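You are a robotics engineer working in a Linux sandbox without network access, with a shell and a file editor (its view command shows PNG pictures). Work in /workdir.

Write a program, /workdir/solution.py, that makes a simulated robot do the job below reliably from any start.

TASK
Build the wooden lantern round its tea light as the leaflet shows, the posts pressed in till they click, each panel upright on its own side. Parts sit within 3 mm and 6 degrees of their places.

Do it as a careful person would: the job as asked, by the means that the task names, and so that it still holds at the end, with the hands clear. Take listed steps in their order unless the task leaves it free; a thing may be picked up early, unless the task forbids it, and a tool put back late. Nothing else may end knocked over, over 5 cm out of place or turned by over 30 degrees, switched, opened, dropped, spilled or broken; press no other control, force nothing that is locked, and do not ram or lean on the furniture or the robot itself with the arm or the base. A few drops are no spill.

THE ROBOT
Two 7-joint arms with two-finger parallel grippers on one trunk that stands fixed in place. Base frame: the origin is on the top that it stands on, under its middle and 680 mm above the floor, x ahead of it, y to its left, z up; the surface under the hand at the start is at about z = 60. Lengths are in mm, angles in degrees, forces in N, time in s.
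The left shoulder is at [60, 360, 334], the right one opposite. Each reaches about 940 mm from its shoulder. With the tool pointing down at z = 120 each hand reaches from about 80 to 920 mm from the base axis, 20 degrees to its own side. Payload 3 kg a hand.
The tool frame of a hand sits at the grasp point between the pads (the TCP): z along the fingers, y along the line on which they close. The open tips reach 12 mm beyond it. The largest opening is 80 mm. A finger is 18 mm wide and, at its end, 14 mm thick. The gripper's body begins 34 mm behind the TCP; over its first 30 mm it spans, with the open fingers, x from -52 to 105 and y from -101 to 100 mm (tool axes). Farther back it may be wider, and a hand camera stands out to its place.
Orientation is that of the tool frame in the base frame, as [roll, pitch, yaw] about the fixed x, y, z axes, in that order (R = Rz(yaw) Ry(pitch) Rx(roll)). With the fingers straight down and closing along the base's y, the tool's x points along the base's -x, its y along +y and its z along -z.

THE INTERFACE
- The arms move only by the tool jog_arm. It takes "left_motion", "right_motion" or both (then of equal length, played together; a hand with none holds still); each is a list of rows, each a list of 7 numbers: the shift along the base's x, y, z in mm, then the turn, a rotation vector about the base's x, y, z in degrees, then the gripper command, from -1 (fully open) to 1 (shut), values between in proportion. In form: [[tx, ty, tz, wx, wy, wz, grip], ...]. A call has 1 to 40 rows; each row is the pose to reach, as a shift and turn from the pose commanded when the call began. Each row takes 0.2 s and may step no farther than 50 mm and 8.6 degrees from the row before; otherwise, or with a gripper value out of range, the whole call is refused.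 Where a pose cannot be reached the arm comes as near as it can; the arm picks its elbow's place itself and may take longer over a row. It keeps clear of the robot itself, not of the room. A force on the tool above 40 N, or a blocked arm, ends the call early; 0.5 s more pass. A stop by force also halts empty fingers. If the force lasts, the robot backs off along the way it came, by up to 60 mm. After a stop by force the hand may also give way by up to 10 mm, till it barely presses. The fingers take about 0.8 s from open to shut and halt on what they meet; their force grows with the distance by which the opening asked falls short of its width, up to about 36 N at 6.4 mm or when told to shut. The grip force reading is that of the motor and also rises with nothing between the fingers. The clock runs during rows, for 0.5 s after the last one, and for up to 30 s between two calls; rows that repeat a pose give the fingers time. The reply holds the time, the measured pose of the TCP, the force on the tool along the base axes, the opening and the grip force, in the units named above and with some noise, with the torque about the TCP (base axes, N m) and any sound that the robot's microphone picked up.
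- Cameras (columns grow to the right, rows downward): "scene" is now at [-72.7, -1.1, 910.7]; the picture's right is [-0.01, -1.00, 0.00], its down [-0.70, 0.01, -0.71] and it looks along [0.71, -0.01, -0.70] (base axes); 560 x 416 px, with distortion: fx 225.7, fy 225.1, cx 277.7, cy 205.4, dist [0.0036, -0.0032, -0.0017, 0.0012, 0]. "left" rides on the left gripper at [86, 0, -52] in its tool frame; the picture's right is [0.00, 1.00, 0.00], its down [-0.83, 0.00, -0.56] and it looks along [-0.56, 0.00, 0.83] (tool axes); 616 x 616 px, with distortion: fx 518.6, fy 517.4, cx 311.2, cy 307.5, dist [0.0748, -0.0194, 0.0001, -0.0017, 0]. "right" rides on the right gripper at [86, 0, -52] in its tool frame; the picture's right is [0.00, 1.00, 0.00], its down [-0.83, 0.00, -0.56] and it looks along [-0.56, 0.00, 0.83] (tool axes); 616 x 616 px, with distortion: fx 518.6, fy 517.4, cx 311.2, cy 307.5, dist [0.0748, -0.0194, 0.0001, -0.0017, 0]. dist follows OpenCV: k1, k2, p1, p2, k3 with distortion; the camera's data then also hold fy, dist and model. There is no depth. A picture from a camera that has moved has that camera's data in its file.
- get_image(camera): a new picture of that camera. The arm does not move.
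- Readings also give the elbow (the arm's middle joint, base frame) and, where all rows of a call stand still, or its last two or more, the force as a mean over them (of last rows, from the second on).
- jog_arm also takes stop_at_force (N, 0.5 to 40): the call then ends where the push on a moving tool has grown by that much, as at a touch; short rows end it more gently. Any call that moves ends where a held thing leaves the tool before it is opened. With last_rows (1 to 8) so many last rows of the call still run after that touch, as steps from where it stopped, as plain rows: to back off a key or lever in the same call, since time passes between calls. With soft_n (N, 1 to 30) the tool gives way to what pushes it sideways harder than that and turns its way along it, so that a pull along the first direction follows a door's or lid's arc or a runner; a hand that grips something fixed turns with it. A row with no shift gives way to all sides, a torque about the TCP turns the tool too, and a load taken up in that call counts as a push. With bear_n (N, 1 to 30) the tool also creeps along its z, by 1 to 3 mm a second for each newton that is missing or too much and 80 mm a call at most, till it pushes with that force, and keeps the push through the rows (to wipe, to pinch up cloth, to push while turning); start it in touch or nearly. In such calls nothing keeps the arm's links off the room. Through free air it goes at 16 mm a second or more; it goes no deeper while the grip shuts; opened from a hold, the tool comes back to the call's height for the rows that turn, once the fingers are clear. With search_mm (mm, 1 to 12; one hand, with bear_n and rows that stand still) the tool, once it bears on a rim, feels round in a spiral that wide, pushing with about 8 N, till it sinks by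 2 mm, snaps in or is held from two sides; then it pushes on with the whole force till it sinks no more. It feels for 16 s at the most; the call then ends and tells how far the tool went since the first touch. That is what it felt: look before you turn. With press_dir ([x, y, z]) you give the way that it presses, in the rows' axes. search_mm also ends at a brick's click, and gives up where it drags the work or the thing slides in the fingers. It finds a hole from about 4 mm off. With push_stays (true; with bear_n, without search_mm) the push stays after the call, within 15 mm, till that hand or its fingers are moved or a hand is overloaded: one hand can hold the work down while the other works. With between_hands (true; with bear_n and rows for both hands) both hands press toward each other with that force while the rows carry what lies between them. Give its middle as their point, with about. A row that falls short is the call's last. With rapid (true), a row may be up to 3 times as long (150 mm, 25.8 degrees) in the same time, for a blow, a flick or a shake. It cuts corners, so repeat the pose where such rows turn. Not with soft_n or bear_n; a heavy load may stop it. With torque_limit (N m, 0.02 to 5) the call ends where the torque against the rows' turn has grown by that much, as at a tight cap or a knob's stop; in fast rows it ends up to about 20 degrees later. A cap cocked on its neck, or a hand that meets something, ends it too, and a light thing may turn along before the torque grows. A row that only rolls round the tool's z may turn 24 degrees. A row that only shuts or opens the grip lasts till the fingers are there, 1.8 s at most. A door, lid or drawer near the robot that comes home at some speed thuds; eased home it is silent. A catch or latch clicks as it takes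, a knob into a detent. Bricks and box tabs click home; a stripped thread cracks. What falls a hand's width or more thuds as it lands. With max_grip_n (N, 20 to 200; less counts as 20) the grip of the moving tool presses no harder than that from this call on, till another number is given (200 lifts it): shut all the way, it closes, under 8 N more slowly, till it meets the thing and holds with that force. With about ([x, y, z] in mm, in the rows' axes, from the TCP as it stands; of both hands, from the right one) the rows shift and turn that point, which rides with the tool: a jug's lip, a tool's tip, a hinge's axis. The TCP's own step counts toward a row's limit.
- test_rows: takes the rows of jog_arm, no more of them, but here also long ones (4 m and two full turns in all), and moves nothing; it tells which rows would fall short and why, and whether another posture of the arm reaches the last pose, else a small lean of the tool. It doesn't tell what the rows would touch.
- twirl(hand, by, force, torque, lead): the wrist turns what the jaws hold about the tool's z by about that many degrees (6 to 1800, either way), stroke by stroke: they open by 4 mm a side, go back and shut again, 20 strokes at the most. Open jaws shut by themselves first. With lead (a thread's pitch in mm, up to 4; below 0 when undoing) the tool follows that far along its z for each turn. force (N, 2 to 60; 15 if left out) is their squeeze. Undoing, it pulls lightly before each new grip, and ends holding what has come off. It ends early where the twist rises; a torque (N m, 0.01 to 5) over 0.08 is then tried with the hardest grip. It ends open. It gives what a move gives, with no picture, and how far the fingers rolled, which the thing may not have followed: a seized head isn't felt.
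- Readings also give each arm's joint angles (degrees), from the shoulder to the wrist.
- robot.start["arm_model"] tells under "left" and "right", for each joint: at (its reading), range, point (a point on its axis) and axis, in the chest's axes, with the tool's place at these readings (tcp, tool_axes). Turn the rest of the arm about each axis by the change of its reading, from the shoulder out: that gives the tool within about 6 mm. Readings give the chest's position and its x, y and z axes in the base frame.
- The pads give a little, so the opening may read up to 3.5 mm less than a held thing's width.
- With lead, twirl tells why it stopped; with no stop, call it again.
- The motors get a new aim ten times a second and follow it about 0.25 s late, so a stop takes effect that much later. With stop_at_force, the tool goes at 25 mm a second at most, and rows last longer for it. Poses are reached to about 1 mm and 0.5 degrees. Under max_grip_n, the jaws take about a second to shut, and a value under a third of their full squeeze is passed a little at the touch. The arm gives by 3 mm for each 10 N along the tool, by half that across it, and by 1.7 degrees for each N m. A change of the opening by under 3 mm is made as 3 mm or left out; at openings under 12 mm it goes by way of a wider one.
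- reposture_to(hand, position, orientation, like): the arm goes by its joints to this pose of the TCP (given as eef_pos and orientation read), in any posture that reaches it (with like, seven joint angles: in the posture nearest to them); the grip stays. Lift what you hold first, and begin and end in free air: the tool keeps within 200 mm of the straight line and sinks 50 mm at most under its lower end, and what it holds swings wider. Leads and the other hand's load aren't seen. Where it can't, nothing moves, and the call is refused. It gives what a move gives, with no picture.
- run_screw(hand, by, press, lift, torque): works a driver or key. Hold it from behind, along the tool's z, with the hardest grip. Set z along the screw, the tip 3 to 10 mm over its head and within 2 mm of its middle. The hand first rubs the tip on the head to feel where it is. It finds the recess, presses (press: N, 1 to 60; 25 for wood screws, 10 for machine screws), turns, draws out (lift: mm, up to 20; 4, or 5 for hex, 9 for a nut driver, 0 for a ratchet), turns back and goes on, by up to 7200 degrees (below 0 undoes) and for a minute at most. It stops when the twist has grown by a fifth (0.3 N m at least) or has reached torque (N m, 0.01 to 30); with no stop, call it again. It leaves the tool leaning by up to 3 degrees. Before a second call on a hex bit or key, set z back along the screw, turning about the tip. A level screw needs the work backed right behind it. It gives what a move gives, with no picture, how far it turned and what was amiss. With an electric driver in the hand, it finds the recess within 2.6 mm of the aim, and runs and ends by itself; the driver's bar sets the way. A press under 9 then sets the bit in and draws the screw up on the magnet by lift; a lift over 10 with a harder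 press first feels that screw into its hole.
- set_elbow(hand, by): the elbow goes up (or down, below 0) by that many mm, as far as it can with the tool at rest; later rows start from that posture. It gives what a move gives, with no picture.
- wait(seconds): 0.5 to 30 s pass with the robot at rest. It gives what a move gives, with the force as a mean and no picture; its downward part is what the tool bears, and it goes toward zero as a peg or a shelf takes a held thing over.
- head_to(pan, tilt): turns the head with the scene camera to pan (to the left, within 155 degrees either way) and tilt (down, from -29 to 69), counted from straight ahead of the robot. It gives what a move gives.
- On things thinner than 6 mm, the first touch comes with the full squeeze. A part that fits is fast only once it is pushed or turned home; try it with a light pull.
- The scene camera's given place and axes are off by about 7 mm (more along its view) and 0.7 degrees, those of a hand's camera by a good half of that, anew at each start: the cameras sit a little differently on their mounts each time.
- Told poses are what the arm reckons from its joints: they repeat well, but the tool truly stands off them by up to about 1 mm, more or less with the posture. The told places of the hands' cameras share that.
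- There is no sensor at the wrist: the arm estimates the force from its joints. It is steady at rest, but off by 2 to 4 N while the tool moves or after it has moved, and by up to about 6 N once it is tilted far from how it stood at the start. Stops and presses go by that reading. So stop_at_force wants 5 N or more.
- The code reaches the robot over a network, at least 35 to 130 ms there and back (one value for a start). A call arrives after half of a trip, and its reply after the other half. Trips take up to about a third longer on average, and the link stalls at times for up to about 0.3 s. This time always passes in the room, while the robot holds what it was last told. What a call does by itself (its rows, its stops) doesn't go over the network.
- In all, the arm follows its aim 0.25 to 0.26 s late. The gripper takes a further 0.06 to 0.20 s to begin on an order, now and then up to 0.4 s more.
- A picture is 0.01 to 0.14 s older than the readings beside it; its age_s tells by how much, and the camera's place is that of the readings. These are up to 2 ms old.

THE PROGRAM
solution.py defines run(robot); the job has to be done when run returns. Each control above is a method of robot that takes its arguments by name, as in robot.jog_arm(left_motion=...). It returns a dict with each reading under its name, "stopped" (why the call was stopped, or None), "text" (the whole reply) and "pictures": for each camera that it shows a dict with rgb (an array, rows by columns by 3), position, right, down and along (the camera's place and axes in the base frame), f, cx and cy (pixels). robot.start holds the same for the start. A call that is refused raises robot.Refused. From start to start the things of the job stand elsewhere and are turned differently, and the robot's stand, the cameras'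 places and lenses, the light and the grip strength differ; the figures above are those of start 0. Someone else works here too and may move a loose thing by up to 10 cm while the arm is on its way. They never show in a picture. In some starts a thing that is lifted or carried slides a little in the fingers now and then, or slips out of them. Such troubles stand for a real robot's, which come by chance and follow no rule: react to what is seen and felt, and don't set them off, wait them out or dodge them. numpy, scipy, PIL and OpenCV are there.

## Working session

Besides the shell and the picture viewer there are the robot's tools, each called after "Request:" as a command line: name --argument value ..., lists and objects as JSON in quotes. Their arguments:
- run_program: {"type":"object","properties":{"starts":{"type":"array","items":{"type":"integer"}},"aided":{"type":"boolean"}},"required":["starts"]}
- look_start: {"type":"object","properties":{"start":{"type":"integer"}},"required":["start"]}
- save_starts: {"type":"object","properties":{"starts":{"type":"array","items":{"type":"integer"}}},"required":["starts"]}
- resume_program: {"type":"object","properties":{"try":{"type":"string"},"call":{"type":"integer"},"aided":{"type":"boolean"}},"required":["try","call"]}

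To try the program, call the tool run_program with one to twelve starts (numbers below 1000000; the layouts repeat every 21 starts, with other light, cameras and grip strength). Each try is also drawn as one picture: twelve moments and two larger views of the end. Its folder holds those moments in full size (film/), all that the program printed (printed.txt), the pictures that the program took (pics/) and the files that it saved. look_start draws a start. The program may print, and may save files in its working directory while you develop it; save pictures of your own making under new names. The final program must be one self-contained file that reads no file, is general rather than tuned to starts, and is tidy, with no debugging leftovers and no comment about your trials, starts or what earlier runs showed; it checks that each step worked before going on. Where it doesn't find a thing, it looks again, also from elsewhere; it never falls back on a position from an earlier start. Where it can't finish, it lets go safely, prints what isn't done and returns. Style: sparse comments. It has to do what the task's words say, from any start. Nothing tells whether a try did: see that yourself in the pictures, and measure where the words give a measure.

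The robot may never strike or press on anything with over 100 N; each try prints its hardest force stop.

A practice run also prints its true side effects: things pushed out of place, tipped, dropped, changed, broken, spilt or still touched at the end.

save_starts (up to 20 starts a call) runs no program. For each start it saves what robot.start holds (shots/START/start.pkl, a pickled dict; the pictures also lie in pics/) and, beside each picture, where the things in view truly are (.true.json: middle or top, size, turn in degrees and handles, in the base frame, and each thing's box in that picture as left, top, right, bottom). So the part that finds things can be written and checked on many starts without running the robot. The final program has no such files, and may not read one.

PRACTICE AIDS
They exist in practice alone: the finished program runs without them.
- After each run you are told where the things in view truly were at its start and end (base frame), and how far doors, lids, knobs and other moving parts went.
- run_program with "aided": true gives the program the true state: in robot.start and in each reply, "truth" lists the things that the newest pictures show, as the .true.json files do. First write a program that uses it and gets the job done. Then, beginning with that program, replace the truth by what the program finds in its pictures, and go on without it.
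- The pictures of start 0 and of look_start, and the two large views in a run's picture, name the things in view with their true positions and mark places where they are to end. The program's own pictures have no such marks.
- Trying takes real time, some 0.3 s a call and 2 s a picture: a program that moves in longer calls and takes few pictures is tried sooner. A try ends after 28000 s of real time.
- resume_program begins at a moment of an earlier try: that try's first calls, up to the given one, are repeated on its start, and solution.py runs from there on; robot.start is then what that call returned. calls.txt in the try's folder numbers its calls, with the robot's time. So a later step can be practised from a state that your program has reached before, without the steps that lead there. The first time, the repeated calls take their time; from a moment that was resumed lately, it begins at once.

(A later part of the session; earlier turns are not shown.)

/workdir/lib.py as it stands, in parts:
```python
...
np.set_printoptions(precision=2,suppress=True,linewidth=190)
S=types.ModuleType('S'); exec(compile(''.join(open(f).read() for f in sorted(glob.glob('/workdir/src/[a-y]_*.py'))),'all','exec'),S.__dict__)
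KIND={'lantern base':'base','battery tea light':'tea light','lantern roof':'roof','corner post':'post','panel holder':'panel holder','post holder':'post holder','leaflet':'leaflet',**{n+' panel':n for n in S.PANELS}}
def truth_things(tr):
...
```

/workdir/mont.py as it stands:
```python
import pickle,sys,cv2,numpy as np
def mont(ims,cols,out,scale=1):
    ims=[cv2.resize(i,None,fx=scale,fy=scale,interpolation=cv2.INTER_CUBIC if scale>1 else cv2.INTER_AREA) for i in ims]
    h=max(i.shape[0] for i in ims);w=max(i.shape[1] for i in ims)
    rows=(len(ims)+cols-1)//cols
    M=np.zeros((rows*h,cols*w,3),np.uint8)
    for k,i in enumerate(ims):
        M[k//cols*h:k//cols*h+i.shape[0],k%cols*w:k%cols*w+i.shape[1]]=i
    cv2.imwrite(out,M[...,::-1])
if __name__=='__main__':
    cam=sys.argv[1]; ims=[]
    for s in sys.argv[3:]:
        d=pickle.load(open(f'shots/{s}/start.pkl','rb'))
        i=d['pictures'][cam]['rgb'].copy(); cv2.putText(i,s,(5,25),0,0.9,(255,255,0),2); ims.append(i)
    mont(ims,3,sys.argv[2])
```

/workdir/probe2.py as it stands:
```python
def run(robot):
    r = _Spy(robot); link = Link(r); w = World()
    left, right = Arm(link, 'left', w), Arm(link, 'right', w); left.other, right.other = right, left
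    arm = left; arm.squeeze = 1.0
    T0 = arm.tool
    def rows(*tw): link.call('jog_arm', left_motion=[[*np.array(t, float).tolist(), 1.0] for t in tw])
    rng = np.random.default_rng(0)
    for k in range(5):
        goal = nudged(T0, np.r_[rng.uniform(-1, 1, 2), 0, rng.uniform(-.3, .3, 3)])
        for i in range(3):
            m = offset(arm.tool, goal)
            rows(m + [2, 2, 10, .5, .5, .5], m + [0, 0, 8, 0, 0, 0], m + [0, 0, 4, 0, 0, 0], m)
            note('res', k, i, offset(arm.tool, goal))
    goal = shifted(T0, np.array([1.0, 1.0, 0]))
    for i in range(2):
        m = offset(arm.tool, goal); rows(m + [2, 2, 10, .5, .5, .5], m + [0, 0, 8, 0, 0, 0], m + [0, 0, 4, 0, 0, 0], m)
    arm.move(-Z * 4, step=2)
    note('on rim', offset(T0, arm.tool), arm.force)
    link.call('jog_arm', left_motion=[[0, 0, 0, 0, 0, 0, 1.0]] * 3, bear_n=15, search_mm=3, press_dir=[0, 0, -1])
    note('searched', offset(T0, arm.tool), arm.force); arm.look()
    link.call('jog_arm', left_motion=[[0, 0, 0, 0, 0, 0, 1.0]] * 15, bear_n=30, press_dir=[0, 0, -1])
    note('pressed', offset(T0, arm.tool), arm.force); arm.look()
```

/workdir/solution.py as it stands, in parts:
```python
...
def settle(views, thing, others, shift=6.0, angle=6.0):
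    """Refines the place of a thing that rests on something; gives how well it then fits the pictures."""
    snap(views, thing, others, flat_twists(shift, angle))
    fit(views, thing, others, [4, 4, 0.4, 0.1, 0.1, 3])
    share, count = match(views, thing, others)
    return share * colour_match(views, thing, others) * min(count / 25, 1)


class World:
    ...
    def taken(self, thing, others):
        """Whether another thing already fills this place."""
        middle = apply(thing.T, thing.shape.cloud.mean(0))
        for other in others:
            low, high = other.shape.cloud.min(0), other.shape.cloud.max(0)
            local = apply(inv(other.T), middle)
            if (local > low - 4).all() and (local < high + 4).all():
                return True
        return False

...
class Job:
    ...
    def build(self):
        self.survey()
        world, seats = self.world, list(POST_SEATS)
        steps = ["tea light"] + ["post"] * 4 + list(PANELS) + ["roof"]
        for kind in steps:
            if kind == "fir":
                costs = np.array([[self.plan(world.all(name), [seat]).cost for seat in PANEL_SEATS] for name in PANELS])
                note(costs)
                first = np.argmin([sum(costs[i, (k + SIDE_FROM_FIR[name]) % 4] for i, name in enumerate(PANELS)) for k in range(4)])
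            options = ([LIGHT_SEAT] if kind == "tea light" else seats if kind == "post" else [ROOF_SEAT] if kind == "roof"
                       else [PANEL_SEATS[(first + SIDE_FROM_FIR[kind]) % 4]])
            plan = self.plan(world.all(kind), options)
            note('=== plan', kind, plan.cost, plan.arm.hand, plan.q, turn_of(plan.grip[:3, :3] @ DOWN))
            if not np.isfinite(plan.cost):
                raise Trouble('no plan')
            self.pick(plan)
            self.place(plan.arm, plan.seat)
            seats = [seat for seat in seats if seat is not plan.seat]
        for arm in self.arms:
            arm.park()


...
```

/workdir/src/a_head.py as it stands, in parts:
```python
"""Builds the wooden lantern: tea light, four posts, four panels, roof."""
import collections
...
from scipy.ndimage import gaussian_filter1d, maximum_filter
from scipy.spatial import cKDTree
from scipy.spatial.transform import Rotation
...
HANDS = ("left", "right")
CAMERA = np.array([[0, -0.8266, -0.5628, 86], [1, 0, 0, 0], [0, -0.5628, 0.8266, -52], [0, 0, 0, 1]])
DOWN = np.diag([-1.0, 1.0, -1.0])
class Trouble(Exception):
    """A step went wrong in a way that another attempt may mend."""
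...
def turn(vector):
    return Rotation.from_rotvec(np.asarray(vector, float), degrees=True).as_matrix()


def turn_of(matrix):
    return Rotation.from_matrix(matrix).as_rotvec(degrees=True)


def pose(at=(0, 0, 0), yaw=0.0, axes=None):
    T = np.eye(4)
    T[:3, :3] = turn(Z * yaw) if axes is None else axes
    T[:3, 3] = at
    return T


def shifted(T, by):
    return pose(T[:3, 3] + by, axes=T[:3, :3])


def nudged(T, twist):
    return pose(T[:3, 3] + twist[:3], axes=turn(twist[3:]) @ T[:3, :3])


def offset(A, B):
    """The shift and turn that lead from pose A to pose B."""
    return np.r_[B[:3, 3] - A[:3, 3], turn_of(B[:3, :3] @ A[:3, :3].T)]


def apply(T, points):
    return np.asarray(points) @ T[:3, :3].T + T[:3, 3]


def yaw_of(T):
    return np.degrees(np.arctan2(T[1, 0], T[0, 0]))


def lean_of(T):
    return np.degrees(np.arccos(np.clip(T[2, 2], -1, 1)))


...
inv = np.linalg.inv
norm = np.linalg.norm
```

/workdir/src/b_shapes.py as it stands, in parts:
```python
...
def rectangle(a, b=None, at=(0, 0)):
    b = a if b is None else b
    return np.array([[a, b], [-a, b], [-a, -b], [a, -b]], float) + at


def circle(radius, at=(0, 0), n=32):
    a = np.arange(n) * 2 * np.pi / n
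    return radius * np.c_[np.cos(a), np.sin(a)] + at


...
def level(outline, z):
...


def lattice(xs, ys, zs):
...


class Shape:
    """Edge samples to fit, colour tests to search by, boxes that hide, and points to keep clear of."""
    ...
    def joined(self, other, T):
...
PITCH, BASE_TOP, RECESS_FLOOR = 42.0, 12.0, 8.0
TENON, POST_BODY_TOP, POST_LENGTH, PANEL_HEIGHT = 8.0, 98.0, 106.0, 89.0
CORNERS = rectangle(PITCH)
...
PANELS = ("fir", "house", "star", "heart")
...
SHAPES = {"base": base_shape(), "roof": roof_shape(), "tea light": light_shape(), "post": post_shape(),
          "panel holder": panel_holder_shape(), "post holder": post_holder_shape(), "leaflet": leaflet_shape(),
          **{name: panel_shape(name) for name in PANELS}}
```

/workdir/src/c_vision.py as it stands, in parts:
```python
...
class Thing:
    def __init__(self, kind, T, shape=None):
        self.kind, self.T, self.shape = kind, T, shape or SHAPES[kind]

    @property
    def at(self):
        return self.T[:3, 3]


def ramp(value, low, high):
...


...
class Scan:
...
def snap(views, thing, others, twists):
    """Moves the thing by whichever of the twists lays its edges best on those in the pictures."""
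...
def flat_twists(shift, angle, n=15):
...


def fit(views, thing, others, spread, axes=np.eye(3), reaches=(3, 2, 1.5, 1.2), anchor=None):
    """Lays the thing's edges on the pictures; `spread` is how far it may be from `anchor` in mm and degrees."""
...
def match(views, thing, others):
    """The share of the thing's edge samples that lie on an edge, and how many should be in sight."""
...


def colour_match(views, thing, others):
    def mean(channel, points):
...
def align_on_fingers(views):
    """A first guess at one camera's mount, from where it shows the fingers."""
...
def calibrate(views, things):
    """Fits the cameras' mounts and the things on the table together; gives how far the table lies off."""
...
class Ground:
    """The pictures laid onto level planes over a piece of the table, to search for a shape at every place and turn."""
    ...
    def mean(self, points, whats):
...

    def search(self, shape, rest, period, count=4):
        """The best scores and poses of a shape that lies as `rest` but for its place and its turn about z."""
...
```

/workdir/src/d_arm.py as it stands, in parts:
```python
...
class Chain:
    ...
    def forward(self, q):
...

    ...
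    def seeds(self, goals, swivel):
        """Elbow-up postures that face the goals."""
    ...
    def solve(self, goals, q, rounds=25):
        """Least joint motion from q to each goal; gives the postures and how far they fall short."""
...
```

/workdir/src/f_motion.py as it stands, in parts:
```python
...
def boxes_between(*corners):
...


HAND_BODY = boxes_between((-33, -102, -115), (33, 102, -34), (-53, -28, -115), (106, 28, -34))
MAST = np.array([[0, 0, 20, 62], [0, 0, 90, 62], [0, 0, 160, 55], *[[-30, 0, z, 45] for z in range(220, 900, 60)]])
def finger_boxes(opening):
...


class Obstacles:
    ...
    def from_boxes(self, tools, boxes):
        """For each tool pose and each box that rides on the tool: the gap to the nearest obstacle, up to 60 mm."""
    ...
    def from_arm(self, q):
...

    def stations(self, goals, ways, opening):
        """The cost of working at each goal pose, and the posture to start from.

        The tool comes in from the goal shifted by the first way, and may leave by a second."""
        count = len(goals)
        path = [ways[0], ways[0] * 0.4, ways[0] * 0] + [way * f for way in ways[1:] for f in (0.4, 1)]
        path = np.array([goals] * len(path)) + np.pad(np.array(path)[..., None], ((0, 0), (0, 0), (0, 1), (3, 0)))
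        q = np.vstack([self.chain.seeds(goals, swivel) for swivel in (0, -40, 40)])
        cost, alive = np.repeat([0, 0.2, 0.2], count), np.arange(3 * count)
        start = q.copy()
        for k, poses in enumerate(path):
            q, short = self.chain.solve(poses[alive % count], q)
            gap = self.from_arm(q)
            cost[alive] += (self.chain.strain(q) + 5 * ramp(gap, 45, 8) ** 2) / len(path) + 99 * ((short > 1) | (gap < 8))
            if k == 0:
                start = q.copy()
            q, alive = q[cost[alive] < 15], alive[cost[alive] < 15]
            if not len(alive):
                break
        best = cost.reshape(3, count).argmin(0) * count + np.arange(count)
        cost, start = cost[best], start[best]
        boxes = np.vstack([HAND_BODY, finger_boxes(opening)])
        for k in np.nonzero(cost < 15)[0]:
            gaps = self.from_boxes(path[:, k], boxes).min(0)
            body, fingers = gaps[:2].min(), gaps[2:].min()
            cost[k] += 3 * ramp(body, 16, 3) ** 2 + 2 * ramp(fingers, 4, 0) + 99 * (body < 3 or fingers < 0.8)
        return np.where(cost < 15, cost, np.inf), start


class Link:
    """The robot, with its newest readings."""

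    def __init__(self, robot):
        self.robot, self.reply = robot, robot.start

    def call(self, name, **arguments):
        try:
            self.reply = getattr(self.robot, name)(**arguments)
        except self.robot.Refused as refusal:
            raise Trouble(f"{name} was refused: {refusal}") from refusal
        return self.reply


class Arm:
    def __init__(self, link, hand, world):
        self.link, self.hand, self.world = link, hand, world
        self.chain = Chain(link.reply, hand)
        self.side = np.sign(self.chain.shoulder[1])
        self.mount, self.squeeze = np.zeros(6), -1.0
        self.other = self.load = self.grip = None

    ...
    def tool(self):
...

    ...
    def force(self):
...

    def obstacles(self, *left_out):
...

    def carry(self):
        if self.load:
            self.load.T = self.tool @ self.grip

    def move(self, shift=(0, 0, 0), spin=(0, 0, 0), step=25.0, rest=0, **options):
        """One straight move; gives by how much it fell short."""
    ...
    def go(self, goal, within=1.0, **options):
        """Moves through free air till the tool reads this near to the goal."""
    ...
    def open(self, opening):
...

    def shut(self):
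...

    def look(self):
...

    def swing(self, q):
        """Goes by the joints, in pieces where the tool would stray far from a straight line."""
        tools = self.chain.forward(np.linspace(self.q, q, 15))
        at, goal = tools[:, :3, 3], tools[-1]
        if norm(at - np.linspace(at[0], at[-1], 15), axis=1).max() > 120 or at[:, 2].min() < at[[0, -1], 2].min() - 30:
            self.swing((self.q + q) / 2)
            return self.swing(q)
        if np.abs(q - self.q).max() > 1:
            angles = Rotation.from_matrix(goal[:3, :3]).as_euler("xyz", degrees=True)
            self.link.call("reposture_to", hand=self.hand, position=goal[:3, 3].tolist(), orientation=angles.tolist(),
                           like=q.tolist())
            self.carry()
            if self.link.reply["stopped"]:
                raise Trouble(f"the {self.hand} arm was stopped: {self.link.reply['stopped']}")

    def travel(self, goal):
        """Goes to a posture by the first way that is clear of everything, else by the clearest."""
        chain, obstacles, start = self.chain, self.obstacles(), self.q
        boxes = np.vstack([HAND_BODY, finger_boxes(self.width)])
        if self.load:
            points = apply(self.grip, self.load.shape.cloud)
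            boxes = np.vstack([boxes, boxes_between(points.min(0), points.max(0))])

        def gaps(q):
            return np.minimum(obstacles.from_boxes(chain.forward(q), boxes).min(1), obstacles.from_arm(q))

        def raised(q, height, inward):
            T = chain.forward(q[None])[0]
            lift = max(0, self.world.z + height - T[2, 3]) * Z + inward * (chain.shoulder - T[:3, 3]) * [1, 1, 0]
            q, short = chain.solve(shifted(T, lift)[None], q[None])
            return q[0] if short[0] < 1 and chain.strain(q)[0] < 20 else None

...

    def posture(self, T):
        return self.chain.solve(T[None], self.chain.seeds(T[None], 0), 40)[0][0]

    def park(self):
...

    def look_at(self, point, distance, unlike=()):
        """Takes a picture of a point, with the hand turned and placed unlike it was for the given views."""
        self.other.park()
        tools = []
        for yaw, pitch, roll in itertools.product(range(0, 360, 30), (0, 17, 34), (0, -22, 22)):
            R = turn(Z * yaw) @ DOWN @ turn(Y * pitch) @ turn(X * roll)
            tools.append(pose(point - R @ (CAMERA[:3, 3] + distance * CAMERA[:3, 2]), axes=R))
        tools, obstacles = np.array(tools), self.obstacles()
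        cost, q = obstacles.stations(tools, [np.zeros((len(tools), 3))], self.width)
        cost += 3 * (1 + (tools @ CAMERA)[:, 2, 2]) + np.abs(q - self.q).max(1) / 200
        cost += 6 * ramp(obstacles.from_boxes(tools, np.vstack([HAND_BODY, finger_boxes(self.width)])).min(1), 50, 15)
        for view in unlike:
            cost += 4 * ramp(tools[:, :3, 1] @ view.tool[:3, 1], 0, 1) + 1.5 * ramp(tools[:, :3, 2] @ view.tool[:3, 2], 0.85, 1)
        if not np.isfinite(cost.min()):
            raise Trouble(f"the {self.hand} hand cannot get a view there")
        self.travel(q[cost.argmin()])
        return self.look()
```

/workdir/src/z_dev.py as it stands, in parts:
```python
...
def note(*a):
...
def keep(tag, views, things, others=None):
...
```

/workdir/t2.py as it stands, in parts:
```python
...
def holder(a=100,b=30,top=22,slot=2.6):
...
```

```bash
cd /workdir && cp -r src src_v1 && python - <<'EOF'
s=open('src/c_vision.py').read()
s=s.replace('''        self.kind, self.T, self.shape = kind, T, shape or SHAPES[kind]
''','''        self.kind, self.T, self.shape, self.lost = kind, T, shape or SHAPES[kind], False
''')
open('src/c_vision.py','w').write(s)

s=open('src/f_motion.py').read()
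a=s.index('    def stations(self'); b=s.index('class Link:')
s=s[:a]+'''    def stations(self, path, opening, load=None):
        """For each of many paths, given as arrays of tool poses: its cost, and the posture to start it from."""
        shape = path[0].shape[:-2]
        path = np.array(path).reshape(len(path), -1, 4, 4)
        count = path.shape[1]
        q = np.vstack([self.chain.seeds(path[0], swivel) for swivel in (0, -40, 40)])
        cost, alive = np.repeat([0, 0.2, 0.2], count), np.arange(3 * count)
        for k, poses in enumerate(path):
            q, short = self.chain.solve(poses[alive % count], q)
            gap = self.from_arm(q)
            cost[alive] += (self.chain.strain(q) + 5 * ramp(gap, 45, 8) ** 2) / len(path) + 99 * ((short > 1) | (gap < 8))
            if k == 0:
                start = q.copy()
            q, alive = q[cost[alive] < 15], alive[cost[alive] < 15]
            if not len(alive):
                break
        best = cost.reshape(3, count).argmin(0) * count + np.arange(count)
        cost, start = cost[best], start[best]
        boxes = np.vstack([HAND_BODY, finger_boxes(opening)])
        for k in np.nonzero(cost < 15)[0]:
            gaps = self.from_boxes(path[:, k], boxes).min(0)
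            body, fingers = gaps[:2].min(), gaps[2:].min()
            cost[k] += 3 * ramp(body, 16, 3) ** 2 + 2 * ramp(fingers, 4, 0) + 99 * (body < 3 or fingers < 0.8)
        return np.where(cost < 15, cost, np.inf).reshape(shape), start.reshape(*shape, 7)


'''.replace(", load=None","")+s[b:]
s=s.replace('''        self.robot, self.reply = robot, robot.start
''','''        self.robot, self.reply, self.clicks = robot, robot.start, 0
''').replace('''refusal}") from refusal
        return self.reply
''','''refusal}") from refusal
        self.clicks += any(word in str(self.reply.get("heard")) for word in ("snap", "click"))
        return self.reply
''')
s=s.replace('''        if self.load:
            self.load.T = self.tool @ self.grip

''','''        if self.load and self.width < self.hold - 2.5:
            load, self.load = self.load, None
            load.lost = True
            raise Trouble(f"the {load.kind} slipped out of the fingers")
        if self.load:
            self.load.T = self.tool @ self.grip

''').replace("self.other = self.load = self.grip = None","self.other = self.load = self.grip = self.hold = None")
s=s.replace('''        if np.abs(q - self.q).max() > 1:
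            angles = Rotation.from_matrix(goal[:3, :3]).as_euler("xyz", degrees=True)
            self.link.call("reposture_to", hand=self.hand, position=goal[:3, 3].tolist(), orientation=angles.tolist(),
                           like=q.tolist())
            self.carry()
            if self.link.reply["stopped"]:
                raise Trouble(f"the {self.hand} arm was stopped: {self.link.reply['stopped']}")
''','''        if np.abs(q - self.q).max() < 1:
            return
        try:
            angles = Rotation.from_matrix(goal[:3, :3]).as_euler("xyz", degrees=True)
            self.link.call("reposture_to", hand=self.hand, position=goal[:3, 3].tolist(), orientation=angles.tolist(),
                           like=q.tolist())
        except Trouble:
            for T in tools[2::3]:
                self.go(T, 3)
        self.carry()
        if self.link.reply["stopped"]:
            raise Trouble(f"the {self.hand} arm was stopped: {self.link.reply['stopped']}")
''')
s=s.replace("obstacles.stations(tools, [np.zeros((len(tools), 3))], self.width)","obstacles.stations([tools], self.width)")
s=s.replace('''        boxes = np.vstack([HAND_BODY, finger_boxes(self.width)])
        if self.load:
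            points = apply(self.grip, self.load.shape.cloud)
            boxes = np.vstack([boxes, boxes_between(points.min(0), points.max(0))])

        def gaps(q):''','''        boxes = self.boxes()

        def gaps(q):''').replace('''    def carry(self):''','''    def boxes(self):
        boxes = [HAND_BODY, finger_boxes(self.width)]
        if self.load:
            points = apply(self.grip, self.load.shape.cloud)
            boxes.append(boxes_between(points.min(0), points.max(0)))
        return np.vstack(boxes)

    def carry(self):''').replace("obstacles.from_boxes(tools, np.vstack([HAND_BODY, finger_boxes(self.width)]))","obstacles.from_boxes(tools, self.boxes())")
s=s.replace("chain, obstacles, start = self.chain, self.obstacles(), self.q\n        boxes = self.boxes()","chain, obstacles, boxes, start = self.chain, self.obstacles(), self.boxes(), self.q")
s=s.replace('''    def posture(self, T):''','''    def rise(self):
        """Goes straight up till the hand and its load are above the parts."""
        boxes, T = self.boxes(), self.tool
        lowest = (T[2, 3] + boxes[:, :3] @ T[2, :3] - boxes[:, 3:] @ np.abs(T[2, :3])).min()
        if lowest < self.world.z + 130:
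            self.move(Z * (self.world.z + 140 - lowest))

    def posture(self, T):''')
open('src/f_motion.py','w').write(s)

s=open('src/a_head.py').read()
s=s.replace('''def shifted(T, by):
    return pose(T[:3, 3] + by, axes=T[:3, :3])
''','''def shifted(T, by):
    T = T.copy()
    T[..., :3, 3] += by
    return T
''')
open('src/a_head.py','w').write(s)
EOF
cat > src/e_world.py <<'EOF'


# ---------------------------------------------------------------- what is known of the table

AREA = (90, -480), (1020, 480)
WIDE_AREA = (250, -850), (850, 850)
HOLDER_FLOOR = {"post": 5.0, **{name: 4.0 for name in PANELS}}
KIT = ("leaflet", "leaflet", "post holder", "panel holder", "panel holder", "base", "roof", "tea light", *PANELS,
       *["post"] * 4)
FAIR, GOOD = 0.33, 0.6


def settle(views, thing, others, shift=6.0, angle=6.0):
    """Refines the place of a thing that rests on something; gives how well it then fits the pictures."""
    snap(views, thing, others, flat_twists(shift, angle * (thing.shape.period > 0)))
    fit(views, thing, others, [4, 4, 0.4, 0.1, 0.1, 3])
    share, count = match(views, thing, others)
    return share * colour_match(views, thing, others) * min(count / 25, 1)


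class World:
    def __init__(self):
        self.z, self.things = 0.0, []

    def all(self, kind):
        return [thing for thing in self.things if thing.kind == kind and not thing.lost]

    def but(self, *left_out):
        return [thing for thing in self.things if thing not in left_out and not thing.lost]

    def find_table(self, views):
        ground, heights = Ground(views, *AREA, 5.0), np.arange(-90, 181, 15.0)
        scores = [sum(score for kind in ("base", "roof")
                      for score, _ in ground.search(SHAPES[kind], pose(Z * z), 90, 1)) for z in heights]
        self.z = heights[np.argmax(gaussian_filter1d(scores, 0.7))]

    def taken(self, thing, others):
        """Whether another thing already fills this place."""
        middle = apply(thing.T, thing.shape.cloud.mean(0))
        for other in others:
            low, high = other.shape.cloud.min(0), other.shape.cloud.max(0)
            local = apply(inv(other.T), middle)
            if (local > low - 4).all() and (local < high + 4).all():
                return True
        return False

    def guesses(self, views, thing, reach):
        kind, shape = thing.kind, thing.shape
        if kind == "post":
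            return [holder.T @ pose([*hole, HOLDER_FLOOR[kind]]) for holder in self.all("post holder") for hole in rectangle(30)]
        area = WIDE_AREA if kind == "leaflet" else AREA
        if reach:
            area = thing.at[:2] - reach, thing.at[:2] + reach
        ground = Ground(views, *area, 4.0 if kind == "leaflet" else 3.0)
        found = ground.search(shape, pose(Z * (self.z + HOLDER_FLOOR.get(kind, 0))), shape.period, 5)
        sides = range(0, 360, 90) if kind == "lantern" else [0]
        return [T @ pose(yaw=side) for _, T in found for side in sides]

    def find(self, views, thing, reach=None, least=FAIR):
        """Moves the thing to where it fits the pictures best, if that is better than `least`."""
        others, best = self.but(thing), None
        for T in self.guesses(views, thing, reach):
            trial = Thing(thing.kind, T, thing.shape)
            if not self.taken(trial, others):
                score = settle(views, trial, others)
                if score > least:
                    best, least = trial, score
        note('   find', thing.kind, least, best and best.at, best and yaw_of(best.T))
        if best:
            thing.T, thing.lost = best.T, False
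        return best is not None

    def find_lost(self, views, reach=None):
        for thing in self.things:
            if thing.lost:
                self.find(views, thing, reach)

    def review(self, views):
        """Checks all things in sight against the pictures; gives whether they are still where they were."""
        unchanged = True
        for thing in self.but():
            others, trial = self.but(thing), Thing(thing.kind, thing.T, thing.shape)
            if match(views, trial, others)[1] > 0.12 * len(thing.shape.edges) + 10:
                score = settle(views, trial, others)
                note('   review', thing.kind, score, match(views, trial, others)[1], offset(thing.T, trial.T))
                if score < GOOD and self.find(views, trial, 110, max(score + 0.15, FAIR)) or score < 0.25:
                    thing.lost, unchanged = True, False
        return unchanged

    def track(self, views, thing, shift, angle):
        """Refines the thing's place; makes sure from the newest picture that it has not been moved."""
        before, others = thing.T, self.but(thing)
        settle(views, thing, others, shift, angle)
        share, count = match(views[-1:], thing, others)
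        score = share * min(count / 15, 1)
        note('track', thing.kind, score, count, offset(before, thing.T), thing.at, yaw_of(thing.T))
        if score < FAIR or score < GOOD and self.find(views[-1:], thing, 60, score + 0.15):
            thing.lost = True
            raise Trouble(f"the {thing.kind} is not where it was")
EOF
cat > src/g_job.py <<'EOF'


# ---------------------------------------------------------------- planning the steps

Handling = collections.namedtuple("Handling", "height width opening turns yaws tilts entry")
HANDLING = {
    "tea light": Handling(18.5, 37, 56, 12, (0,), (0, 12, 24, 36), 4),
    "post": Handling(89, 18, 38, 4, (0,), (0, 10, 20, 30, 40), 8),
    "roof": Handling(24, 24, 46, 4, (0, 30, 60), (0, 12, 24), 8),
    **{name: Handling(82, 4, 24, 2, (0,), (0, 9, 18), 90) for name in PANELS},
}
SEATS = {
    "tea light": [pose(Z * RECESS_FLOOR)],
    "post": [pose([*corner, BASE_TOP - TENON]) for corner in CORNERS],
    "roof": [pose(Z * (BASE_TOP - TENON + POST_BODY_TOP))],
    **{name: [pose(turn(Z * a) @ [PITCH, 0, BASE_TOP], a + 90) for a in (0, 90, 180, 270)] for name in PANELS},
}
STEPS = ("tea light", *["post"] * 4, *PANELS, "roof")
SIDE_FROM_FIR = {"fir": 0, "house": 1, "heart": 2, "star": 3}  # anticlockwise, seen from above
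STANDOFF = 110.0

Plan = collections.namedtuple("Plan", "cost arm thing grip q seat")


@functools.cache
def turnings(kind):
    n = HANDLING[kind].turns
    return np.array([pose(yaw=360 * k / n) for k in range(n)])


@functools.cache
def grips(kind):
    """Tool poses in the part's frame, and a cost for the tilt of each."""
    how = HANDLING[kind]
    cases = list(itertools.product(how.yaws, sorted({sign * tilt for tilt in how.tilts for sign in (1, -1)})))
    return (np.array([pose(Z * how.height, axes=turn(Z * yaw) @ DOWN @ turn(Y * tilt)) for yaw, tilt in cases]),
            np.array([abs(tilt) / 8 for _, tilt in cases]))


def tools_at(kind, poses, options):
    """The tool's pose for each grip, each pose of the part and each of its turnings."""
    return np.array(poses)[:, None] @ turnings(kind) @ options[:, None, None]


def approach(goals):
    return [goals @ pose(-Z * back) for back in (STANDOFF, 45, 0)]


def hover_height(kind):
    """How high above its seat a part arrives."""
    return max(HANDLING[kind].entry + 35, 130 - SEATS[kind][0][2, 3])


def argmin(cost):
    return np.unravel_index(cost.argmin(), cost.shape)


class Planner:
    def __init__(self, world, arms, lantern):
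        self.world, self.arms, self.lantern = world, arms, lantern
        self.fitted, self.setbacks = [], collections.Counter()

    @property
    def todo(self):
        return STEPS[len(self.fitted):]

    def pick_costs(self, arm, things):
        kind = things[0].kind
        options, tilt_costs = grips(kind)
        goals = tools_at(kind, [thing.T for thing in things], options)
        cost, q = arm.obstacles().stations(approach(goals) + [shifted(goals, Z * 50)], HANDLING[kind].opening)
        return cost + tilt_costs[:, None, None] + 2 * self.setbacks[arm.hand, kind], q

    def place_costs(self, arm, kind, seats, options, *left_out):
        goals = tools_at(kind, seats, options)
        path = [shifted(goals, Z * f * hover_height(kind)) for f in (1, 0.4, 0)]
        return arm.obstacles(*left_out).stations(path, HANDLING[kind].width + 14)

    def open_seats(self, kind):
        sides = dict(self.fitted)
        if kind in PANELS and "fir" in sides:
            return [(sides["fir"] + SIDE_FROM_FIR[kind]) % 4]
        return [k for k in range(len(SEATS[kind])) if (kind, k) not in self.fitted]

    def outlook(self, sites):
        """What the steps to come would cost, for each site of the lantern and each side that the fir may take."""
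        total = np.zeros((len(sites), 4))
        for kind in dict.fromkeys(self.todo):
            things, indices = self.world.all(kind), self.open_seats(kind)
            seats = [site @ SEATS[kind][k] for site in sites for k in indices]
            cost = np.full(len(seats), 100.0 if kind == self.todo[0] else 20.0)
            for arm in self.arms if things else ():
                picks = self.pick_costs(arm, things)[0].min((1, 2))
                usable = picks < min(picks.min() + 6, np.inf)
                if usable.any():
                    places = self.place_costs(arm, kind, seats, grips(kind)[0][usable], self.lantern, *things)[0]
                    cost = np.minimum(cost, (picks[usable, None] + places.min(2)).min(0))
            cost = cost.reshape(len(sites), -1)
            if kind in PANELS and len(indices) == 4:
                total += np.roll(cost, -SIDE_FROM_FIR[kind], 1)
            else:
                total += cost.sum(1, keepdims=True)
        return total

    def next_seats(self):
        kind = self.todo[0]
        return [self.outlook([self.lantern.T])[0].argmin()] if kind == "fir" else self.open_seats(kind)

    def plan(self):
        """The best way to fetch the next part; of several seats, the most awkward one is filled first."""
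        kind, indices = self.todo[0], self.next_seats()
        things, options = self.world.all(kind), grips(kind)[0]
        seats, plans = [self.lantern.T @ SEATS[kind][k] for k in indices], collections.defaultdict(list)
        for arm in self.arms:
            picks, q = self.pick_costs(arm, things)
            picks += np.abs(q - arm.q).max(3) / 400
            places = self.place_costs(arm, kind, seats, options, *things[:kind != "post"])[0].min(2)
            for index, place in zip(indices, places.T):
                cost = picks + place[:, None, None]
                g, t, s = argmin(cost)
                plans[index].append(Plan(cost.min(), arm, things[t], turnings(kind)[s] @ options[g], q[g, t, s], index))
        best = [min(rivals, key=lambda plan: plan.cost) for rivals in plans.values()]
        return max(best, key=lambda plan: plan.cost if np.isfinite(plan.cost) else -1)

    def sites(self, may_turn):
        """Places that the lantern can slide to in a straight line and that lie well for one arm or both."""
        here, others = self.lantern.T, self.world.but(self.lantern)
        cloud = np.vstack([apply(thing.T, thing.shape.cloud) for thing in others]
                          + [level(circle(r, c), self.world.z) for r, c in self.feet()])
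        low = cloud[cloud[:, 2] < self.world.z + 130]
        tall = cKDTree(np.vstack([cloud[cloud[:, 2] > self.world.z + 100, :2], MAST[:1, :2]]))
        table = Delaunay([thing.at[:2] for thing in [*others, self.lantern] if abs(thing.at[1]) < AREA[1][1]])
        steps = np.arange(-300, 301, 15.0)
        points = self.lantern.at + lattice(steps, steps, [0])
        points = np.vstack([self.lantern.at, points[table.find_simplex(points[:, :2]) >= 0]])
        reach = np.array([norm((points - arm.chain.shoulder)[:, :2], axis=1) for arm in self.arms])
        strain = (ramp(reach, 560, 900) + ramp(reach, 400, 150)) * 3 + ramp(tall.query(points[:, :2])[0], 240, 80)
        strain += norm(points - self.lantern.at, axis=1) / 1000

        def room(T):
            return np.abs(apply(inv(T), low)[:, :2]).max(1).min()

        def clear(site):
            way = offset(here, site)
            return all(room(nudged(here, way * f)) > min(66, room(here) - 1) for f in np.linspace(1, 0.05, 20))

        sites = []
        for spin, ranking in itertools.product((0, -22, 22, -45, 45) if may_turn else (0,), (strain.max(0), *strain)):
            chosen = []
            for point in points[ranking.argsort()]:
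                site = pose(point, yaw_of(here) + spin)
                if all(norm(offset(site, other)) > 20 for other in sites + chosen) and clear(site):
                    chosen.append(site)
                    if len(chosen) == (2 if may_turn else 4):
                        break
            sites += chosen
        return sites

    def feet(self):
        return [(MAST[0, 3], MAST[0, :2])] + [(130, arm.chain.shoulder[:2]) for arm in self.arms]

    def plan_slide(self):
        """A better site for the lantern, and how to hold it by one of its parts to slide it there."""
        kind = self.fitted[-1][0]
        handles = [Thing(kind, self.lantern.T @ SEATS[kind][k]) for name, k in self.fitted if name == kind]
        sites = [self.lantern.T] + self.sites(kind != "tea light")
        outlook = self.outlook(sites).min(1)
        note('sites', [(*site[:2, 3].round(), round(yaw_of(site)), cost) for site, cost in sorted(zip(sites, outlook), key=lambda p: p[1])[:6]], outlook[0], len(sites))
        options, picks = grips(kind)[0], [self.pick_costs(arm, handles) for arm in self.arms]
        goals = tools_at(kind, [handle.T for handle in handles], options)
        for k in outlook.argsort():
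            if outlook[k] > outlook[0] - 3:
                break
            way = offset(self.lantern.T, sites[k])
            path = approach(goals) + [nudged(self.lantern.T, way * f) @ inv(self.lantern.T) @ goals for f in (0.25, 0.5, 0.75, 1)]
            cost = np.array([pick + arm.obstacles(self.lantern).stations(path + [shifted(path[-1], Z * 60)], HANDLING[kind].opening)[0]
                             for arm, (pick, _) in zip(self.arms, picks)])
            a, g, t, s = argmin(cost)
            if np.isfinite(cost.min()):
                return Plan(cost.min(), self.arms[a], handles[t], turnings(kind)[s] @ options[g], picks[a][1][g, t, s], sites[k])
        return None
EOF
cat > src/h_job.py <<'EOF'


# ---------------------------------------------------------------- the job

class Job:
    def __init__(self, robot):
        self.link, self.world = Link(robot), World()
        self.arms = left, right = [Arm(self.link, hand, self.world) for hand in HANDS]
        left.other, right.other = right, left
        self.lantern = self.planner = self.seat = self.origin = None

    @property
    def carrier(self):
        return next((arm for arm in self.arms if arm.load), None)

    def first_views(self):
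        for arm in self.arms:
            arm.squeeze = -0.5
        self.link.call("jog_arm", **{arm.hand + "_motion": [[0, 0, (480 - arm.tool[2, 3]) * k / 10, 0, 0, 0, arm.squeeze]
                                                            for k in range(1, 11)] for arm in self.arms})
        views = []
        for arm in self.arms:
            arm.other.park()
            for x, y, z, pitch in (250, 170, 560, 30), (470, 170, 580, 34), (560, 170, 530, 10), (400, 560, 680, 20):
                R = DOWN @ turn(Y * pitch)
                arm.travel(arm.posture(pose([x, arm.side * y, z] - R @ CAMERA[:3, 3], axes=R)))
                views.append(arm.look())
            align_on_fingers(views[-4:])
        return views

    def survey(self):
        world, views = self.world, self.first_views()
        world.find_table(views)
        for attempt in range(4):
            world.things = [Thing(kind, pose()) for kind in KIT]
            for thing in world.things:
                thing.lost = True
            world.find_lost(views)
            world.z += calibrate(views, world.but())
            note('table', world.z, [a.mount for a in self.arms])
            if attempt and all(len(world.all(kind)) == STEPS.count(kind) for kind in STEPS) and world.all("base"):
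                break
            found = [thing.at for thing in world.but() if thing.kind != "leaflet"] or [[500, 0, world.z]]
            for arm in self.arms[::-1]:
                for _ in range(2):
                    point = np.mean(found, 0) * [1, 0, 0] + [0, arm.side * (60 + 70 * attempt), world.z + 20]
                    views.append(arm.look_at(point, 400, [view for view in views if view.mount is arm.mount][3:]))
            world.z += calibrate(views, world.but())
        world.things = [thing for thing in world.things if not thing.lost or thing.kind in STEPS]
        for t in world.things: note(t.kind, t.at, yaw_of(t.T), t.lost)
        keep('survey', views, world.things)
        if not world.all("base"):
            raise Trouble("the base was not found")
        self.lantern = world.all("base")[0]
        self.planner = Planner(world, self.arms, self.lantern)

    def look_round(self):
        """Looks for what is no longer where it was, first near its last place and then all over the table."""
        world, needed = self.world, (self.lantern.kind, *self.planner.todo[:1])
        for reach in 130, 260, None:
            lost = sorted((thing for thing in world.things if thing.lost), key=lambda thing: thing.kind not in needed)
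            if not lost or reach != 130 and lost[0].kind not in needed:
                return
            point, views = np.r_[np.clip(lost[0].at[:2], *AREA), world.z], []
            arm = self.carrier or max(self.arms, key=lambda arm: arm.side * point[1])
            for k in range(3):
                aside = 0 if reach == 130 else turn(Z * (120 * k + 60 * (reach is None))) @ X * 150
                views.append(arm.look_at(np.clip(point + aside, [200, -400, -999], [850, 400, 999]), 400, views))
            world.review(views)
            world.find_lost(views, reach)
            keep('round', views, world.but())

    def grasp(self, plan, part_of=None):
        arm, thing, how = plan.arm, plan.thing, HANDLING[plan.thing.kind]
        target, within, views = part_of or thing, inv((part_of or thing).T) @ thing.T, []
        arm.other.park()
        arm.open(how.opening)
        arm.travel(plan.q)
        for back, shift in (STANDOFF, 6), (60, 2), (28, 1.5):
            arm.go(target.T @ within @ plan.grip @ pose(-Z * back), 2)
            views.append(arm.look())
            keep('pick', views[-1:], [target], self.world.things)
            if back == STANDOFF and not self.world.review(views):
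                raise Trouble("something has been moved")
            self.world.track(views, target, shift, shift)
        thing.T = target.T @ within
        arm.go(thing.T @ plan.grip, 0.6, stop_at_force=10)
        arm.shut()
        if abs(arm.width - how.width) > 2.5:
            target.lost = True
            raise Trouble(f"the {thing.kind} is not between the fingers")

    def pick(self, plan):
        arm, thing = plan.arm, plan.thing
        self.grasp(plan)
        nominal = inv(plan.grip)
        error = offset(nominal, inv(arm.tool) @ thing.T) * [1, 0, 1, 0, 1, 0]
        arm.load, arm.grip, arm.hold = thing, nudged(nominal, error), arm.width
        self.seat, self.origin = plan.seat, thing.T
        arm.move(Z * 50)

    def slide_lantern(self):
        plan = self.planner.plan_slide()
        if plan:
            arm, lantern = plan.arm, self.lantern
            way = offset(lantern.T, plan.seat)
            note('=== slide', arm.hand, plan.cost, way, turn_of(plan.grip[:3, :3] @ DOWN))
            self.grasp(plan, lantern)
            grip = inv(arm.tool) @ lantern.T
            arm.move(way[:3] * [1, 1, 0], way[3:] * Z, step=8, about=(lantern.at - arm.tool[:3, 3]).tolist(), stop_at_force=15)
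            lantern.T = pose([*(arm.tool @ grip)[:2, 3], lantern.at[2]], yaw_of(arm.tool @ grip))
            arm.open(HANDLING[plan.thing.kind].width + 14)
            arm.rise()
            self.world.track([arm.look()], lantern, 5, 12)

    def check_grip(self, arm, view):
        """Finds how the part sits in the fingers."""
        load, others = arm.load, self.world.but()
        nominal, axes = load.T, arm.tool[:3, :3]
        if load.kind == "roof":
            snap([view], load, others, flat_twists(1.5, 5))
        for spread in [3, 1, 3, 1, 3, 1], [0.4, 0.2, 0.3, 0.15, 0.2, 0.15 if load.kind != "roof" else 3]:
            fit([view], load, others, spread, axes, (6, 4, 3, 2, 1.5, 1.2), nominal)
            note('load', offset(arm.grip, inv(arm.tool) @ load.T), match([view], load, others))
        arm.grip = inv(arm.tool) @ load.T

    def place(self, arm):
        thing, lantern = arm.load, self.lantern
        kind, how = thing.kind, HANDLING[thing.kind]
        seat = SEATS[kind][self.seat]
        cost, q = self.planner.place_costs(arm, kind, [lantern.T @ seat], inv(arm.grip)[None])
        cost += np.abs(q - arm.q).max(3) / 400
        if not np.isfinite(cost.min()):
            self.put_back(arm)
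            raise Trouble(f"the {kind} cannot be brought to its seat as it is held")
        turned = seat @ turnings(kind)[cost.argmin()]
        arm.travel(q[argmin(cost)])
        for height, shift in (hover_height(kind), 6), (how.entry + 16, 2), (how.entry + 3, 1), (how.entry + 3, 0):
            arm.go(shifted(lantern.T @ turned @ inv(arm.grip), Z * height), 0.45 if shift < 2 else 1.5)
            if shift:
                view = arm.look()
                keep('place', [view], [lantern, thing], self.world.things)
                self.world.track([view], lantern, shift, shift)
                self.check_grip(arm, view)
        note('before', offset(thing.T, lantern.T @ turned))
        clicks = self.link.clicks
        self.insert(arm, (lantern.T @ seat)[2, 3])
        arm.load = None
        arm.open(how.width + 14)
        if kind == "post" and self.link.clicks == clicks:
            self.press_on_top(arm, thing)
        arm.move(Z * 60)
        self.confirm(arm, thing, seat)

    def insert(self, arm, level):
        thing, entry, lag, clicks = arm.load, HANDLING[arm.load.kind].entry, 0, self.link.clicks

        def height():
            return thing.at[2] - level

        for _ in range(4):
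            lag -= arm.move(-2 * Z)[2]
            if lag > 2:
                break
        note('entry', lag, height(), arm.force)
        if lag > 2 and height() > 2:
            arm.move(rest=2, bear_n=10, search_mm=4, press_dir=[0, 0, -1])
            note('searched', height(), arm.force)
            if height() > entry - 2:
                raise Trouble(f"the {thing.kind} did not enter")
        if height() > 8:
            arm.move(-Z * (height() - 3), step=5, stop_at_force=12)
        arm.move(-Z * min(height() + 1.5, 8), step=1.5)
        while thing.kind == "post" and self.link.clicks == clicks and arm.force[2] < 34 and height() > -4:
            arm.move(-3 * Z, step=1.5)
            note('push', height(), arm.force)
            if self.link.reply["stopped"]:
                break
        depth = height()
        note('seated', depth, arm.force, self.link.clicks - clicks)
        if arm.force[2] > 8:
            arm.move(Z * (arm.force[2] - 5) / 2.5)
        if depth > (4 if thing.kind == "post" else 2):
            raise Trouble(f"the {thing.kind} did not go all the way down")

    def press_on_top(self, arm, post):
        clicks = self.link.clicks
        arm.move(Z * 40)
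        arm.shut()
        top = apply(post.T, Z * POST_LENGTH)
        arm.go(pose(top + 8 * Z - 12 * arm.tool[:3, 2], axes=arm.tool[:3, :3]))
        arm.move(-Z * 16, step=2)
        for _ in range(6):
            if self.link.clicks > clicks or self.link.reply["stopped"]:
                break
            arm.move(-Z * 4, step=2)
        note('top press', arm.force, self.link.clicks - clicks)
        arm.move(Z * 25)
        arm.open(32)

    def confirm(self, arm, thing, seat):
        """Counts the part as fitted once a picture shows it in its seat."""
        world, lantern, view = self.world, self.lantern, arm.look()
        thing.T = lantern.T @ seat
        whole = Thing("lantern", lantern.T, lantern.shape.joined(thing.shape, seat))
        settle([view], whole, world.but(lantern, thing), 4, 4)
        lantern.T, thing.T = whole.T, whole.T @ seat
        share, count = match([view], thing, world.but())
        note('confirm', thing.kind, share, count, match([view], whole, world.but(lantern, thing)))
        keep('after', [view], [lantern, thing], [])
        if share < FAIR:
            thing.lost = True
            raise Trouble(f"the {thing.kind} does not show in its seat")
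        world.things.remove(thing)
        lantern.kind, lantern.shape = whole.kind, whole.shape
        self.planner.fitted.append((thing.kind, self.seat))

    def put_back(self, arm):
        """Sets the part down where it was taken from."""
        thing = arm.load
        cost, q = self.planner.place_costs(arm, thing.kind, [self.origin], inv(arm.grip)[None])
        goal = self.origin @ turnings(thing.kind)[cost.argmin()] @ inv(arm.grip)
        arm.travel(q[argmin(cost)])
        arm.go(shifted(goal, Z * 25))
        arm.move(-Z * 26, step=4, stop_at_force=6)
        arm.load = None
        arm.open(HANDLING[thing.kind].width + 14)
        arm.rise()

    def step(self, attempt):
        planner, kind = self.planner, self.planner.todo[0]
        self.look_round()
        if self.lantern.lost or not self.world.all(kind):
            raise Trouble(f"the {'base' if self.lantern.lost else kind} was not found")
        if not self.carrier:
            plan = planner.plan()
            if planner.fitted and (plan.cost > 8 or not attempt and len(planner.fitted) in (1, 5) and self.awkward()):
                self.slide_lantern()
                plan = planner.plan()
            note('=== plan', kind, plan.cost, plan.arm.hand, plan.seat, plan.q, turn_of(plan.grip[:3, :3] @ DOWN))
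            if not np.isfinite(plan.cost):
                raise Trouble(f"neither arm can fit the {kind}")
            planner.setbacks[plan.arm.hand, kind] += attempt > 1
            self.pick(plan)
        self.place(self.carrier)

    def awkward(self):
        outlook = self.planner.outlook([self.lantern.T]).min()
        note('outlook', outlook)
        return outlook > 2 * len(self.planner.todo)

    def back_off(self):
        for arm in self.arms:
            if not arm.load and arm.squeeze > 0.9:
                arm.open(min(arm.width + 14, 80))
            arm.rise()

    def build(self):
        self.survey()
        while self.planner.todo:
            for attempt in range(6):
                try:
                    if attempt:
                        self.back_off()
                    self.step(attempt)
                    break
                except Trouble as trouble:
                    note('!!! TROUBLE', trouble)
                    print(f"Trying again: {trouble}.")
            else:
                return

    def finish(self):
        for tidy in self.back_off, lambda: self.carrier and self.put_back(self.carrier), *(arm.park for arm in self.arms):
            try:
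                tidy()
            except Trouble as trouble:
                print(f"While clearing away: {trouble}.")
        todo = self.planner.todo if self.planner else STEPS
        print("Not done: " + ", ".join(todo) + "." if todo else "The lantern is built.")


def run(robot):
    job = Job(robot)
    try:
        job.build()
    except Trouble as trouble:
        print(f"Stopped: {trouble}.")
    job.finish()
EOF
sed -i 's/from scipy.spatial import cKDTree/from scipy.spatial import Delaunay, cKDTree/' src/a_head.py
sed -i "s/exec(compile/S.note=lambda *a:None; S.keep=lambda *a:None; exec(compile/" lib.py
cat > off.py <<'EOF'
from lib import *
class Fake:
    Refused=RuntimeError
    def __init__(s,st): s.start=dict(st)
def setq(job,arm,q):
    T=arm.chain.forward(np.array(q)[None])[0]; r=job.link.reply
    r[arm.hand+'_joint angles']=list(q); r[arm.hand+'_eef_pos']=list(T[:3,3]); r[arm.hand+'_orientation']=list(S.Rotation.from_matrix(T[:3,:3]).as_euler('xyz',degrees=True))
def unplain(p):
    sh=S.Shape(0); sh.__dict__.update(p[2]); return S.Thing(p[0],p[1],sh)
def mkjob(s):
    views,M,things,st=survey(s)
    job=S.Job(Fake(st)); w=job.world
    for arm in job.arms: setq(job,arm,arm.posture(S.pose([412,arm.side*607,480],axes=S.DOWN)))
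    w.z=[t for t in things if t.kind=='base'][0].at[2]
    if not any(t.kind=='leaflet' for t in things):
        for h in S.HANDS: S.align_on_fingers([v for v in views if v.mount is M[h]])
        for k in ('leaflet','post holder','panel holder','panel holder'):
            t=S.Thing(k,S.pose()); t.lost=True; w.things.append(t)
        w.find_lost(views)
    w.things+=things; job.lantern=w.all('base')[0]; job.planner=S.Planner(w,job.arms,job.lantern)
    return job
def dry(s):
    job=mkjob(s); P=job.planner; L=job.lantern; out=[]; t0=time.time()
    print('start',s,L.at,round(S.yaw_of(L.T)),[t.kind for t in job.world.things if t.lost])
    while P.todo:
        kind=P.todo[0]; plan=P.plan()
        if P.fitted and (plan.cost>8 or len(P.fitted) in (1,5) and job.awkward()):
            t1=time.time(); sl=P.plan_slide()
            if sl: L.T=sl.seat; print('   slide before',kind,sl.arm.hand,round(sl.cost,1),L.at,round(S.yaw_of(L.T)),'cpu',round(time.time()-t1)); plan=P.plan()
            else: print('   no slide before',kind,'cpu',round(time.time()-t1))
        out.append(f'{kind}:{plan.arm.hand[0]}{plan.cost:.1f}/{S.lean_of(plan.grip@S.pose(axes=S.DOWN)):.0f}')
        if not np.isfinite(plan.cost): break
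        job.world.things.remove(plan.thing); L.shape=L.shape.joined(plan.thing.shape,S.SEATS[kind][plan.seat]); P.fitted.append((kind,plan.seat))
    print('  ',' '.join(out),'cpu',round(time.time()-t0))
if __name__=='__main__':
    for s in sys.argv[1:]: dry(int(s))
EOF
(python off.py 0 2 15 > o1.txt 2>&1 &  python off.py 17 20 1 3 > o2.txt 2>&1; wait); cat o1.txt o2.txt
```

```text
start 0 [876.  58.  60.] 86 []
   tea light:linf/36 cpu 0
start 2 [776.  89.  60.] -64 []
   slide before post left 1.8 [626.  29.  60.] -64 cpu 10
   tea light:l0.9/0 post:r0.5/0 post:r0.4/0 post:r0.7/0 post:r0.7/0 fir:l0.1/0 house:l0.1/0 star:r0.1/0 heart:r0.1/0 roof:l1.6/0 cpu 16
start 15 [859. -31.  60.] 79 []
   tea light:linf/36 cpu 0
start 17 [856.  55.  60.] 142 []
   slide before post left 6.5 [706.  10.  60.] 142 cpu 12
   tea light:l9.7/24 post:r2.3/10 post:r1.4/0 post:r0.8/0 post:r0.7/0 fir:l0.5/0 house:l0.1/0 star:r1.0/0 heart:r0.2/0 roof:l1.7/0 cpu 18
start 20 [851. -40.  60.] 44 []
   tea light:linf/36 cpu 0
start 1 [176. -39.   0.] 126 []
   slide before post left 2.0 [371. -69.   0.] 126 cpu 16
   tea light:l2.4/12 post:r1.5/0 post:r1.2/0 post:r0.8/0 post:r0.9/0 fir:l0.7/0 house:l0.7/0 star:r0.7/0 heart:r0.5/0 roof:l0.6/0 cpu 24
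start 3 [197. -19.   0.] -132 []
   tea light:l2.0/12 post:r3.4/10 post:r3.0/20 post:r1.7/10 post:r2.9/10 fir:l2.7/9 house:l0.8/0 star:r3.5/9 heart:r0.9/0 roof:l1.9/12 cpu 6
```

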